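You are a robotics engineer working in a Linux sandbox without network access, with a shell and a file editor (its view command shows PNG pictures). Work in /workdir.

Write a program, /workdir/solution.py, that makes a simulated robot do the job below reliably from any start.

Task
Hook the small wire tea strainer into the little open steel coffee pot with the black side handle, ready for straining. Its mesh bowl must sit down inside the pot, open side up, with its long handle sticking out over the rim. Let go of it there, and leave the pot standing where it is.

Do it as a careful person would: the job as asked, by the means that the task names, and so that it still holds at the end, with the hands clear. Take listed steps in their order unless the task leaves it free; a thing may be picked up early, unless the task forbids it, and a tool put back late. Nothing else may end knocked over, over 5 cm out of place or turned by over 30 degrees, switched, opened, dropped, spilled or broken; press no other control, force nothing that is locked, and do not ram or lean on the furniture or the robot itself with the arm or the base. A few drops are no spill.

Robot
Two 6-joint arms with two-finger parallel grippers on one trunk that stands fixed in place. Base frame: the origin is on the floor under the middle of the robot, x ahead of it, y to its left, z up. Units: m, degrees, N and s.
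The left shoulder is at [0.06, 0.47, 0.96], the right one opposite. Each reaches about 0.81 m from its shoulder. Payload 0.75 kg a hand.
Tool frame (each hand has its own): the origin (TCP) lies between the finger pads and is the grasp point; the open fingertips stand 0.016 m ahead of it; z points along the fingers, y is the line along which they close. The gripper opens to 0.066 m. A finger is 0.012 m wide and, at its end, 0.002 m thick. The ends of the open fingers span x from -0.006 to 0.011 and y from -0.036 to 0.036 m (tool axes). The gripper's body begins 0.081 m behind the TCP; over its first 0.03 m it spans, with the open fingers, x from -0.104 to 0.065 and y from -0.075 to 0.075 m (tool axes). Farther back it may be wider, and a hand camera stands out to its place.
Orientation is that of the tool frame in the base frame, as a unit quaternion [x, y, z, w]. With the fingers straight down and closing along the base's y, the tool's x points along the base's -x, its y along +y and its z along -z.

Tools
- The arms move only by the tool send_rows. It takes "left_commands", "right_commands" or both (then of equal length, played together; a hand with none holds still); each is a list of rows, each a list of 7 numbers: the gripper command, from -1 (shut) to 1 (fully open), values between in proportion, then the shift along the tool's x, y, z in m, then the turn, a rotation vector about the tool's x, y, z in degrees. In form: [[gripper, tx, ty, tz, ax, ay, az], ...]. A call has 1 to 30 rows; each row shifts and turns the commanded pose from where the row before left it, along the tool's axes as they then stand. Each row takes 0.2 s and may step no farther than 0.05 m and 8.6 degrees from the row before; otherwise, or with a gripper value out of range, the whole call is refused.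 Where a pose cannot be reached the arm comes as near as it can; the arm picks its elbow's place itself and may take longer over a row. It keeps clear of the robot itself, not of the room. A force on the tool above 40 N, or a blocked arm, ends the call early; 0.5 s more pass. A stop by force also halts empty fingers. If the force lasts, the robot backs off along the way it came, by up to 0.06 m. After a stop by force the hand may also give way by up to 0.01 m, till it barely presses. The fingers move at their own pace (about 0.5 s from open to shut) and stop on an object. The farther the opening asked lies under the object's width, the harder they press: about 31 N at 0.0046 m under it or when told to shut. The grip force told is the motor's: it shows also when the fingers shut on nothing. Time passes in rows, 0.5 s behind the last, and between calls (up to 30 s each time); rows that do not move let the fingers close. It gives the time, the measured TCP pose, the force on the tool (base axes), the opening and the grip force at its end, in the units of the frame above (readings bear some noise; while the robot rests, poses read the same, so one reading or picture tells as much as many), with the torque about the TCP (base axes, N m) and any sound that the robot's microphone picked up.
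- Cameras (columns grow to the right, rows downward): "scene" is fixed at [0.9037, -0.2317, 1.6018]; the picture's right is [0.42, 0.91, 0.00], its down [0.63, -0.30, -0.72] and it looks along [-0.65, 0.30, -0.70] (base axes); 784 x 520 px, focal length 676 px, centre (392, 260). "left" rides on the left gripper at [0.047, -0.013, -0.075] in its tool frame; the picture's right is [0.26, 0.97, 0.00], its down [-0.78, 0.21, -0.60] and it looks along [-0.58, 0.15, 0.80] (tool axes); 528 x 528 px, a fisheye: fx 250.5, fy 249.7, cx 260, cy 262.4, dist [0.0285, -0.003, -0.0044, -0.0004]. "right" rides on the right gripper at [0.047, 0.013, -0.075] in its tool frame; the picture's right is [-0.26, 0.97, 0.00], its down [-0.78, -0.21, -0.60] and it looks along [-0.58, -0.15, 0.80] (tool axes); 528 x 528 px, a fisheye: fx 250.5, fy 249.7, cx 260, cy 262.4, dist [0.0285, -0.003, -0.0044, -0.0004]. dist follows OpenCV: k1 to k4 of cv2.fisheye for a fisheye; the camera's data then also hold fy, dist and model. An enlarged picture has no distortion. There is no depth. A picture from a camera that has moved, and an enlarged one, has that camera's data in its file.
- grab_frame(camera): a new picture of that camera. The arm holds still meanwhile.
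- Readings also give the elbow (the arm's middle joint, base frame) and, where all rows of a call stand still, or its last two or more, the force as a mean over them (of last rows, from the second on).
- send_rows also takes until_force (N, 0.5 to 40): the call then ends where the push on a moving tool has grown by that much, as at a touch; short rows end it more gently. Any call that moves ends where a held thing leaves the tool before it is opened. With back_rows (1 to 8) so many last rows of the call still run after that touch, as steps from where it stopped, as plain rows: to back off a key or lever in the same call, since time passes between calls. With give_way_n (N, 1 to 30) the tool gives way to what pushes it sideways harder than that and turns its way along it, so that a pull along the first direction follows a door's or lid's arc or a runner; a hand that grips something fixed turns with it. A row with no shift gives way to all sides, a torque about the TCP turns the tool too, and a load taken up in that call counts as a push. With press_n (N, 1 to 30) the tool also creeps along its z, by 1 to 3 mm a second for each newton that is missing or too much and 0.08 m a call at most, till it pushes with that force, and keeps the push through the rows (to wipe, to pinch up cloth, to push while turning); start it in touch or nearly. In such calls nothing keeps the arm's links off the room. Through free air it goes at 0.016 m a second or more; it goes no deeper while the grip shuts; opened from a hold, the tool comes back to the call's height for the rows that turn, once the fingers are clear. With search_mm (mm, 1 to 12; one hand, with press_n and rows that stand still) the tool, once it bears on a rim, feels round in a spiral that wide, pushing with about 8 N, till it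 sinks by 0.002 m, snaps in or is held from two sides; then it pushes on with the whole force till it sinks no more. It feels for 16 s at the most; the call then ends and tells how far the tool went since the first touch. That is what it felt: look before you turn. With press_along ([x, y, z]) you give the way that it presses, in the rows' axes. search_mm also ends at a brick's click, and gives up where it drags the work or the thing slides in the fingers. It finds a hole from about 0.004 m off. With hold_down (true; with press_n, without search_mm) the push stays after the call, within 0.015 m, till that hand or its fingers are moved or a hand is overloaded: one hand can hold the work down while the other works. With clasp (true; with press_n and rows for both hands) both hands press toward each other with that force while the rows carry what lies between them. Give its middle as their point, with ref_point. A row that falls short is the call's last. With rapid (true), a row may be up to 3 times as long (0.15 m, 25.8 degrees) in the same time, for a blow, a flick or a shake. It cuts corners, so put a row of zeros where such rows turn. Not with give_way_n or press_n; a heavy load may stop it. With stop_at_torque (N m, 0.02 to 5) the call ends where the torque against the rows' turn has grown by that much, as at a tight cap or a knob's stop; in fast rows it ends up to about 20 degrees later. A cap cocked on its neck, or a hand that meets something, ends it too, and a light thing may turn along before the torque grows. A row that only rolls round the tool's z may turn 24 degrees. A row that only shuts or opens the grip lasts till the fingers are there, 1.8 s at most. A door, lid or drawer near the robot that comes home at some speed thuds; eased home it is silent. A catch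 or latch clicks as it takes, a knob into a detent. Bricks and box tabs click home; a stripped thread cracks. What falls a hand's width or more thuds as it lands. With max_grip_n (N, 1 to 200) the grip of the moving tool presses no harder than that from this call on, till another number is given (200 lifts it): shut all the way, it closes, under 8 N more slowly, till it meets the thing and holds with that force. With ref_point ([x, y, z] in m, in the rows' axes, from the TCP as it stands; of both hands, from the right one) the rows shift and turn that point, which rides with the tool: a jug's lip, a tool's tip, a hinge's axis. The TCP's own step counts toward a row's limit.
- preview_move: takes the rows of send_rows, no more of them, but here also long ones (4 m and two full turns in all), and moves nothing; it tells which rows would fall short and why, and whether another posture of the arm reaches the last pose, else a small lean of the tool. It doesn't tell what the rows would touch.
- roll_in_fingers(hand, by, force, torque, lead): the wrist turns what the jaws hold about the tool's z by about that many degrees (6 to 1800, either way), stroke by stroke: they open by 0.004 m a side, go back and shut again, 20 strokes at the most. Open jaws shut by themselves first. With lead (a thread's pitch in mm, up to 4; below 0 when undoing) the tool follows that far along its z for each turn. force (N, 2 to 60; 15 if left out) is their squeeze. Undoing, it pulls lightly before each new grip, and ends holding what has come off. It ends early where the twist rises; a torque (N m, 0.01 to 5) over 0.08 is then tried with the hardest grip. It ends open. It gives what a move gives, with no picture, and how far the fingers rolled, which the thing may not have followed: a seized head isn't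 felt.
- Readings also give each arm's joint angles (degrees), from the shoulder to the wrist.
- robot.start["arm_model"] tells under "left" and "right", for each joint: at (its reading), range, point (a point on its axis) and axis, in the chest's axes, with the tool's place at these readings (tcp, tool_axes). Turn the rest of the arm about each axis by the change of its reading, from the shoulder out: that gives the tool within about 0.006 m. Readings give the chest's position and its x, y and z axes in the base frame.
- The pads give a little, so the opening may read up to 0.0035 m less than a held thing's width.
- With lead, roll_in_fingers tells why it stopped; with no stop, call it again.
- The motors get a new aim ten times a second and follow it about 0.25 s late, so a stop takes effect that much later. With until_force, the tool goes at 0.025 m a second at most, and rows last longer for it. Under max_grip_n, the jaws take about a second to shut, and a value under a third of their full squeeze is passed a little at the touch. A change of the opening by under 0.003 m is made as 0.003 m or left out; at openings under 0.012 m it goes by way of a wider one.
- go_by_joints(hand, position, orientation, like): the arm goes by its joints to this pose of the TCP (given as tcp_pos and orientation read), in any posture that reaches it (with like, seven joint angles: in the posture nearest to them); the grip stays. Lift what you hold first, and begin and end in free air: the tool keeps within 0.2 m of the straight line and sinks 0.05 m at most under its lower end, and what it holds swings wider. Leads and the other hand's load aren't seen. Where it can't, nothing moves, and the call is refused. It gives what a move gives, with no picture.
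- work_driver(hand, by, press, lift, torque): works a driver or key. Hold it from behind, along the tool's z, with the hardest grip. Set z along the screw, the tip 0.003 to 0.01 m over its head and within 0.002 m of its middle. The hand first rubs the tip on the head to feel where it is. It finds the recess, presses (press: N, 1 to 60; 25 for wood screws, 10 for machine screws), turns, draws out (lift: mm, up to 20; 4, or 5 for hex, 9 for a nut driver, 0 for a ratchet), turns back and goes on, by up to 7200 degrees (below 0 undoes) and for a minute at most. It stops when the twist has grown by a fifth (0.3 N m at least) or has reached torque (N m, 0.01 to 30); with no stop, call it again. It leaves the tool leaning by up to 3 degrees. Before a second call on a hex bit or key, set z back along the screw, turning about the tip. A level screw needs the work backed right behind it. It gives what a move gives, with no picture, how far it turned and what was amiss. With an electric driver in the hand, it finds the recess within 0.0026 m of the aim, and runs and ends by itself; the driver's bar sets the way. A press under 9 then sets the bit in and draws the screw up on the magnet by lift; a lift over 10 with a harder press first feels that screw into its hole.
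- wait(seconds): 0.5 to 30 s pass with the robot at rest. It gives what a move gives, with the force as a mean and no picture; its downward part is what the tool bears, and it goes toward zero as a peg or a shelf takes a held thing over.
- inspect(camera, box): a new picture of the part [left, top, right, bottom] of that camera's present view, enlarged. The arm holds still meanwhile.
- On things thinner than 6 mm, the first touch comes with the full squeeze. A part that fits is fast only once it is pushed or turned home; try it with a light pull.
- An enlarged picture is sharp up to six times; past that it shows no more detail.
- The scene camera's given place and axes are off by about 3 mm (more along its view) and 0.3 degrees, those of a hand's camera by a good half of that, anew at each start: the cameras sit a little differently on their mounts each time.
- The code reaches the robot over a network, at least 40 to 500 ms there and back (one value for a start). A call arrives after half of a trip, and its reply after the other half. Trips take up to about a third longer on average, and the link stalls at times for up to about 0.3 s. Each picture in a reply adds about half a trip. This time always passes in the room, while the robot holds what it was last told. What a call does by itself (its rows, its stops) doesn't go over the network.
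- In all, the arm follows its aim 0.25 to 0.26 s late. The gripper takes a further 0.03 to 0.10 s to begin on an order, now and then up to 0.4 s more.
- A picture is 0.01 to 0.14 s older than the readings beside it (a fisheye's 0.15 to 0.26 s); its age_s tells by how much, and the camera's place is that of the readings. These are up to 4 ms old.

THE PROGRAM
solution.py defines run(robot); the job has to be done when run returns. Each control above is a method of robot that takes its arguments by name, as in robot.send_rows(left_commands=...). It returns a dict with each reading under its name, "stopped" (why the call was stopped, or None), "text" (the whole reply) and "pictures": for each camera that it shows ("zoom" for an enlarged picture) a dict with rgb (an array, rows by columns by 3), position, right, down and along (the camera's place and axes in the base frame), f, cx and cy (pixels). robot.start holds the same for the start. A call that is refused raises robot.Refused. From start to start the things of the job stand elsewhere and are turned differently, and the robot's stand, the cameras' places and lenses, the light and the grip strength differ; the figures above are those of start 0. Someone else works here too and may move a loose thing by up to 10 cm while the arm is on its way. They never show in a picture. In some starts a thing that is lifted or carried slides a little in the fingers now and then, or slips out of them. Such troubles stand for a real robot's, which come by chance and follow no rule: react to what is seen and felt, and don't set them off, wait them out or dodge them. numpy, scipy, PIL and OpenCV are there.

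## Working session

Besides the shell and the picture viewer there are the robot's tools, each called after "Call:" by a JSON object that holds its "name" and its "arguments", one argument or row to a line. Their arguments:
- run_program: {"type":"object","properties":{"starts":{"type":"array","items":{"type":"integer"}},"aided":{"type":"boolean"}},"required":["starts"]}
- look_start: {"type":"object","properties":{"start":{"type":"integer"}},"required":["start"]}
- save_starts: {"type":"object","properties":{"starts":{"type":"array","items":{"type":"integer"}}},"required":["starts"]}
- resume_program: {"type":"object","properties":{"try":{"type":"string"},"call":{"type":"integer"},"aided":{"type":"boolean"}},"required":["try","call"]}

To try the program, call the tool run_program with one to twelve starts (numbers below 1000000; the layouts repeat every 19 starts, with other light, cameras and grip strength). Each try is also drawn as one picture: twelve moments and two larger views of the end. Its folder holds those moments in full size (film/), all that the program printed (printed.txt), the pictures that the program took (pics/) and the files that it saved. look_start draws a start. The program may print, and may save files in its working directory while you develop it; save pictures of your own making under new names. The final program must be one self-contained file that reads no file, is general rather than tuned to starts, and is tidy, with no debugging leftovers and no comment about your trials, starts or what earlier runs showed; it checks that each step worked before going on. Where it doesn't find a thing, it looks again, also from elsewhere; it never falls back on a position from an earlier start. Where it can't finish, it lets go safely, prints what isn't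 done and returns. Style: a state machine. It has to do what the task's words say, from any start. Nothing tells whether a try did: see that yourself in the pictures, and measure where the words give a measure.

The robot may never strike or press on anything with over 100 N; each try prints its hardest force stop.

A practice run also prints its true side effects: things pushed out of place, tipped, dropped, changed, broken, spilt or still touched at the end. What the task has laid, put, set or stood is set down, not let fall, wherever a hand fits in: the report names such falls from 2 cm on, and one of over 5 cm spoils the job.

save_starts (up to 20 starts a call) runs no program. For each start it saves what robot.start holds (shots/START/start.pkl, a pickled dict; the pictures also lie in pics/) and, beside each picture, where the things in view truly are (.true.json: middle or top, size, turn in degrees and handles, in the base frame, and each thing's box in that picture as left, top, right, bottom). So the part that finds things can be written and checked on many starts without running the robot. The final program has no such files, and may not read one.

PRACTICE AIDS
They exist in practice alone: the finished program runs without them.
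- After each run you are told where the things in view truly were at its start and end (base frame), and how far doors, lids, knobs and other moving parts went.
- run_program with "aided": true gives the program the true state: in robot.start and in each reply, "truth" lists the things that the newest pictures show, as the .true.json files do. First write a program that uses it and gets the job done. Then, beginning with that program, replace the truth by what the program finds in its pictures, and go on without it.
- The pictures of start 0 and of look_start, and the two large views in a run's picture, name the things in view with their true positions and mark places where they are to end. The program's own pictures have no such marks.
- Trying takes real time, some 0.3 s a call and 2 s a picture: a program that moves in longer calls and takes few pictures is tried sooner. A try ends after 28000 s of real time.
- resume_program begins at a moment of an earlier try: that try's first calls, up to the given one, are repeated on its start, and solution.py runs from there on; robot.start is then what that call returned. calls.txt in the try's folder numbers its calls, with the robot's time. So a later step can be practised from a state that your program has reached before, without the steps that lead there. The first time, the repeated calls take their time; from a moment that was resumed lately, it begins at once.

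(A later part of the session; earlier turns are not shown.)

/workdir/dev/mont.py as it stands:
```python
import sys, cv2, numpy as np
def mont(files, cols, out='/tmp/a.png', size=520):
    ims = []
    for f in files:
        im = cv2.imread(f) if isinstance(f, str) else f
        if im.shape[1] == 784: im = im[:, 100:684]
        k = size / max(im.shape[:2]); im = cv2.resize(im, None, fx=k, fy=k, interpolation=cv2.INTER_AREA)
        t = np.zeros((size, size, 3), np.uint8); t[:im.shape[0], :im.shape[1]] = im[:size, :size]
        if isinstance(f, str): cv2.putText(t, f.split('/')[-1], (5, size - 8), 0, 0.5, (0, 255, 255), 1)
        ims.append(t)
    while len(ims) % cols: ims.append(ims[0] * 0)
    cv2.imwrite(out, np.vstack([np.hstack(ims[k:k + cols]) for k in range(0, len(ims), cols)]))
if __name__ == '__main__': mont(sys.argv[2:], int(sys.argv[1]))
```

```bash
cd /workdir/dev; R=../runs/008_start0; python3 mont.py 3 $R/fit011.jpg $R/fit014.jpg $R/fit042.jpg $R/fit057.jpg $R/fit034.jpg $R/fit073.jpg; grep -v "^      #\|bias" ../runs/008_start9/log.txt | cut -c1-200 | head -60
```

```text
PARK call 0 t=0 open None | true S ([0.625, 0.174, 0.906], 76.0, 0) P ([0.498, -0.055, 0.931], 0)
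   left t=2.5 at [ 364.  349. 1143.] miss [ 3.5 -0.7 -7.4] [ 0.5  1.6 -0.4] lag [-3.5  0.7  7.4] span 0.348 open 0.0659
   right t=5.3 at [ 363. -349. 1142.] miss [ 2.8  0.7 -7.5] [-0.3  1.3  0.6] lag [-2.8 -0.7  7.5] span 0.346 open 0.0659
SURVEY call 2 t=5.3 open None | true S ([0.625, 0.174, 0.906], 76.0, 0) P ([0.498, -0.055, 0.931], 0)
    fused S [609.  105.2 931.1] yaw 75.3 tilt 0.2 mid [625. 165. 906.] P [527.8 -52.1 944.5] yaw -162.5 tilt 0.0 foot [ 81.1 157.1 -62.4] | true S ([0.625, 0.174, 0.906], 76.0, 0) P ([0.498, -0.055, 0
CHOOSE call 14 t=5.3 open None | true S ([0.625, 0.174, 0.906], 76.0, 0) P ([0.498, -0.055, 0.931], 0)
  plan left [-26.  26.  -2.] z [-0.5  -0.5  -0.71] spot [609.  105.2 930.9] yaw 110.0 tilt 0.0
APPROACH call 14 t=5.3 open 0.0659 | true S ([0.625, 0.174, 0.906], 76.0, 0) P ([0.498, -0.055, 0.931], 0)
   left t=16.2 at [ 576.   90. 1019.] miss [ -1.8   2.8 -10.4] [ 0.7  1.  -0.1] lag [ 1.9 -2.8 10.3] span 0.553 open 0.0659
    fused S [608.6 105.1 931.1] yaw 74.7 tilt 0.2 mid [625. 164. 906.] P [528.1 -52.  944.5] yaw -163.1 tilt 0.0 foot [ 80.5 157.  -62.4] | true S ([0.625, 0.174, 0.906], 76.0, 0) P ([0.498, -0.055, 0
ALIGN call 17 t=16.2 open 0.0659 | true S ([0.625, 0.174, 0.906], 76.0, 0) P ([0.498, -0.055, 0.931], 0)
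   left t=20.1 at [578.  88. 966.] miss [ 0.3  0.7 -8.3] [ 0.3  0.3 -0. ] lag [-0.3 -0.7  3.2] span 0.536 open 0.0659
   left t=24.1 at [578.  88. 951.] miss [ 0.4  1.2 -0.5] [ 0.3  0.5 -0. ] lag [-0.8 -1.9  3.7] span 0.529 open 0.0659
   left t=26.2 at [577.  89. 929.] miss [0.1 1.4 0.1] [0.4 0.3 0.2] lag [-0.9 -3.3  3.6] span 0.523 open 0.0659
GRIP call 24 t=26.2 open 0.0659 | true S ([0.625, 0.174, 0.906], 76.0, 0) P ([0.498, -0.055, 0.931], 0)
LIFT call 25 t=28.9 open 0.0069 | true S ([0.623, 0.168, 0.908], 73.0, 2) P ([0.498, -0.055, 0.931], 0)
    fused S [602.3 100.8 946.2] yaw 73.6 tilt 1.7 mid [619. 160. 923.] P [528.1 -52.  944.5] yaw -163.1 tilt 0.0 foot [ 73.3 154.  -47.3] | true S ([0.621, 0.169, 0.922], 73.0, 2) P ([0.498, -0.055, 0
CARRY call 29 t=30.5 open 0.0067 | true S ([0.621, 0.169, 0.922], 73.0, 2) P ([0.498, -0.055, 0.931], 0)
SET_DOWN call 30 t=36.6 open 0.0067 | true S ([0.585, 0.173, 0.943], 110.0, 2) P ([0.498, -0.055, 0.931], 0)
   left t=38.2 at [597.  78. 944.] miss [-0.7 -1.1 -1.7] [0.4 0.7 0.1] lag [-0.2 -2.2  5.2] span 0.544 open 0.0067
    fused S [606.8 104.8 946.6] yaw 109.9 tilt 1.0 mid [586. 163. 923.] P [528.1 -52.  944.5] yaw -163.1 tilt 0.0 foot [ 78.1 157.5 -46.9] | true S ([0.585, 0.172, 0.922], 110.0, 2) P ([0.498, -0.055,
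   left t=41.1 at [598.  76. 932.] miss [-1.5 -2.   1. ] [ 0.6  0.7 -0.2] lag [ 1.3 -0.2  4.2] span 0.542 open 0.0067
    fused S [607.4 103.6 935. ] yaw 110.1 tilt 1.2 mid [586. 162. 911.] P [528.1 -52.  944.5] yaw -163.1 tilt 0.0 foot [ 78.4 156.  -58.5] | true S ([0.586, 0.171, 0.911], 110.0, 2) P ([0.498, -0.055,
RELEASE call 38 t=41.1 open 0.0067 | true S ([0.586, 0.171, 0.911], 110.0, 2) P ([0.498, -0.055, 0.931], 0)
RETREAT call 39 t=45.0 open 0.0654 | true S ([0.586, 0.172, 0.906], 109.0, 0) P ([0.498, -0.055, 0.931], 0)
PARK call 40 t=48.4 open 0.0654 | true S ([0.586, 0.172, 0.906], 109.0, 0) P ([0.498, -0.055, 0.931], 0)
   left t=51.0 at [ 364.  350. 1143.] miss [ 4.4  0.1 -6.9] [ 0.2  1.3 -0.1] lag [-4.4 -0.1  6.8] span 0.345 open 0.0654
SURVEY call 41 t=51.0 open None | true S ([0.586, 0.172, 0.906], 109.0, 0) P ([0.498, -0.055, 0.931], 0)
    fused S [608.2 105.8 934.1] yaw 109.1 tilt 1.1 mid [588. 164. 910.] P [529.4 -51.6 945.2] yaw -161.7 tilt 0.0 foot [ 77.9 157.7 -60.1] | true S ([0.586, 0.172, 0.906], 109.0, 0) P ([0.498, -0.055,
CHOOSE call 49 t=51.0 open None | true S ([0.586, 0.172, 0.906], 109.0, 0) P ([0.498, -0.055, 0.931], 0)
  plan left [100.   0.  -1.] z [-0.59  0.   -0.81] spot None
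APPROACH call 49 t=51.0 open 0.0654 | true S ([0.586, 0.172, 0.906], 109.0, 0) P ([0.498, -0.055, 0.931], 0)
   left t=58.5 at [ 574.  203. 1026.] miss [-1.4  2.4 -8.2] [0.2 1.  0.3] lag [ 1.5 -2.4  8.2] span 0.547 open 0.0654
    fused S [608.7 105.8 934.1] yaw 109.5 tilt 1.1 mid [588. 164. 910.] P [528.9 -51.7 945.3] yaw -162.7 tilt 0.0 foot [ 79.  157.9 -60.1] | true S ([0.586, 0.172, 0.906], 109.0, 0) P ([0.498, -0.055,
ALIGN call 52 t=58.5 open 0.0654 | true S ([0.586, 0.172, 0.906], 109.0, 0) P ([0.498, -0.055, 0.931], 0)
   left t=62.2 at [577. 201. 981.] miss [1.7 1.2 1.3] [0.6 0.4 0.3] lag [-0.3 -1.5  2.8] span 0.531 open 0.0654
   left t=66.0 at [576. 201. 957.] miss [0.6 0.6 0.5] [0.2 0.4 0.2] lag [-0.9 -2.1  2.2] span 0.518 open 0.0654
   left t=68.1 at [576. 200. 934.] miss [0.6 0.3 0. ] [0.3 0.7 0.3] lag [-1.4 -2.4  2.1] span 0.512 open 0.0654
GRIP call 59 t=68.1 open 0.0654 | true S ([0.586, 0.172, 0.906], 109.0, 0) P ([0.498, -0.055, 0.931], 0)
LIFT call 60 t=70.8 open 0.0197 | true S ([0.585, 0.172, 0.906], 110.0, 1) P ([0.498, -0.055, 0.931], 0)
    fused S [605.9 106.6 948.3] yaw 109.3 tilt 2.0 mid [585. 164. 923.] P [528.9 -51.7 945.3] yaw -162.7 tilt 0.0 foot [ 75.5 157.5 -45.9] | true S ([0.582, 0.172, 0.922], 110.0, 2) P ([0.498, -0.055,
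CARRY call 64 t=72.4 open 0.0195 | true S ([0.582, 0.172, 0.922], 110.0, 2) P ([0.498, -0.055, 0.931], 0)
INSERT call 65 t=79.2 open 0.0195 | true S ([0.486, 0.007, 1.028], 128.0, 3) P ([0.498, -0.055, 0.931], 0)
    fused S [ 527.2  -48.7 1051.8] yaw 127.2 tilt 2.5 mid [ 490.    1. 1030.] P [529.1 -51.7 945.3] yaw -163.3 tilt 0.0 foot [-2.8  5.  57.5] | true S ([0.486, 0.007, 1.028], 128.0, 3) P ([0.498, -0.0
   left t=83.4 at [ 468.   28. 1007.] miss [-1.2 -0.6 -6.3] [0.9 0.7 0.3] lag [-0.2 -1.8  8.4] span 0.532 open 0.0195
    fused S [ 528.4  -52.9 1005.9] yaw 126.8 tilt 1.4 mid [491.  -3. 983.] P [529.1 -51.9 945.2] yaw -163.6 tilt 0.0 foot [-1.6 -0.2 11.7] | true S ([0.488, 0.003, 0.98], 129.0, 2) P ([0.498, -0.055, 
   left t=86.5 at [470.  29. 998.] miss [ 1.   0.7 -0.4] [0.8 0.8 0.1] lag [-1.2 -2.5  8.7] span 0.529 open 0.0195
    fused S [531.7 -50.  999.9] yaw 127.9 tilt 1.8 mid [494.  -1. 977.] P [527.4 -52.8 945.2] yaw -163.1 tilt 0.1 foot [4.4 4.4 5.8] | true S ([0.489, 0.004, 0.974], 129.0, 2) P ([0.498, -0.055, 0.931
   left t=92.2 at [465.  29. 996.] miss [-1.5 -0.9 -3.1] [1.  1.  0.4] lag [ 0.4 -1.6 11.8] span 0.527 open 0.0195
    fused S [527.1 -53.4 995.6] yaw 127.7 tilt 2.5 mid [489.  -4. 974.] P [526.2 -53.3 945.4] yaw -163.4 tilt 0.1 foot [0.5 1.9 1.3] | true S ([0.483, 0.0, 0.971], 129.0, 2) P ([0.498, -0.055, 0.931],
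   left t=98.2 at [465.  27. 999.] miss [-0.8 -2.2 -2.1] [1.4 1.1 0.1] lag [ 1.2  0.6 13.9] span 0.527 open 0.0195
    fused S [524.8 -56.1 997.1] yaw 127.3 tilt 1.4 mid [487.  -7. 974.] P [525.4 -53.7 945.5] yaw -159.9 tilt 0.2 foot [-1.3 -1.5  2.5] | true S ([0.481, -0.002, 0.971], 128.0, 3) P ([0.498, -0.055, 0
   left t=104.2 at [466.  29. 998.] miss [ 0.1  0.3 -2.6] [ 1.3  1.3 -0.4] lag [ 1.2  0.1 16.4] span 0.527 open 0.0195
    fused S [524.3 -53.9 996.4] yaw 126.2 tilt 1.7 mid [487.  -4. 974.] P [525.3 -53.4 945.6] yaw -161.5 tilt 0.4 foot [-2.1  0.5  1.8] | true S ([0.482, 0.001, 0.972], 128.0, 3) P ([0.498, -0.055, 0.
   left t=109.9 at [ 468.   30. 1004.] miss [2.9 1.4 3.3] [ 1.1  1.1 -0.1] lag [-1.7 -1.3 11.6] span 0.531 open 0.0195
    fused S [ 526.2  -54.4 1003.5] yaw 126.1 tilt 2.8 mid [489.  -5. 980.] P [528.6 -51.1 945.5] yaw -161.0 tilt 0.5 foot [-4.7 -3.9  9. ] | true S ([0.485, 0.002, 0.979], 129.0, 3) P ([0.498, -0.055,
   left t=115.6 at [468.  30. 996.] miss [-0.3  0.6 -2.4] [ 1.1  1.2 -0.1] lag [-1.5 -1.8 13.9] span 0.529 open 0.0195
    fused S [529.8 -49.2 996.6] yaw 127.7 tilt 2.9 mid [492.   1. 974.] P [529.  -51.9 945.8] yaw -164.3 tilt 0.6 foot [1.1 5.2 2. ] | true S ([0.487, 0.006, 0.973], 130.0, 3) P ([0.498, -0.055, 0.931
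   left t=121.4 at [ 468.   27. 1001.] miss [-2.  -1.6  2.4] [ 1.1  1.  -0.2] lag [ 0.5 -0.3 11.5] span 0.531 open 0.0195
    fused S [ 525.   -55.6 1002.6] yaw 127.0 tilt 1.9 mid [487.  -6. 979.] P [528.8 -51.2 945.6] yaw -165.4 tilt 0.7 foot [-5.4 -4.3  8.1] | true S ([0.483, 0.001, 0.979], 129.0, 3) P ([0.498, -0.055,
```

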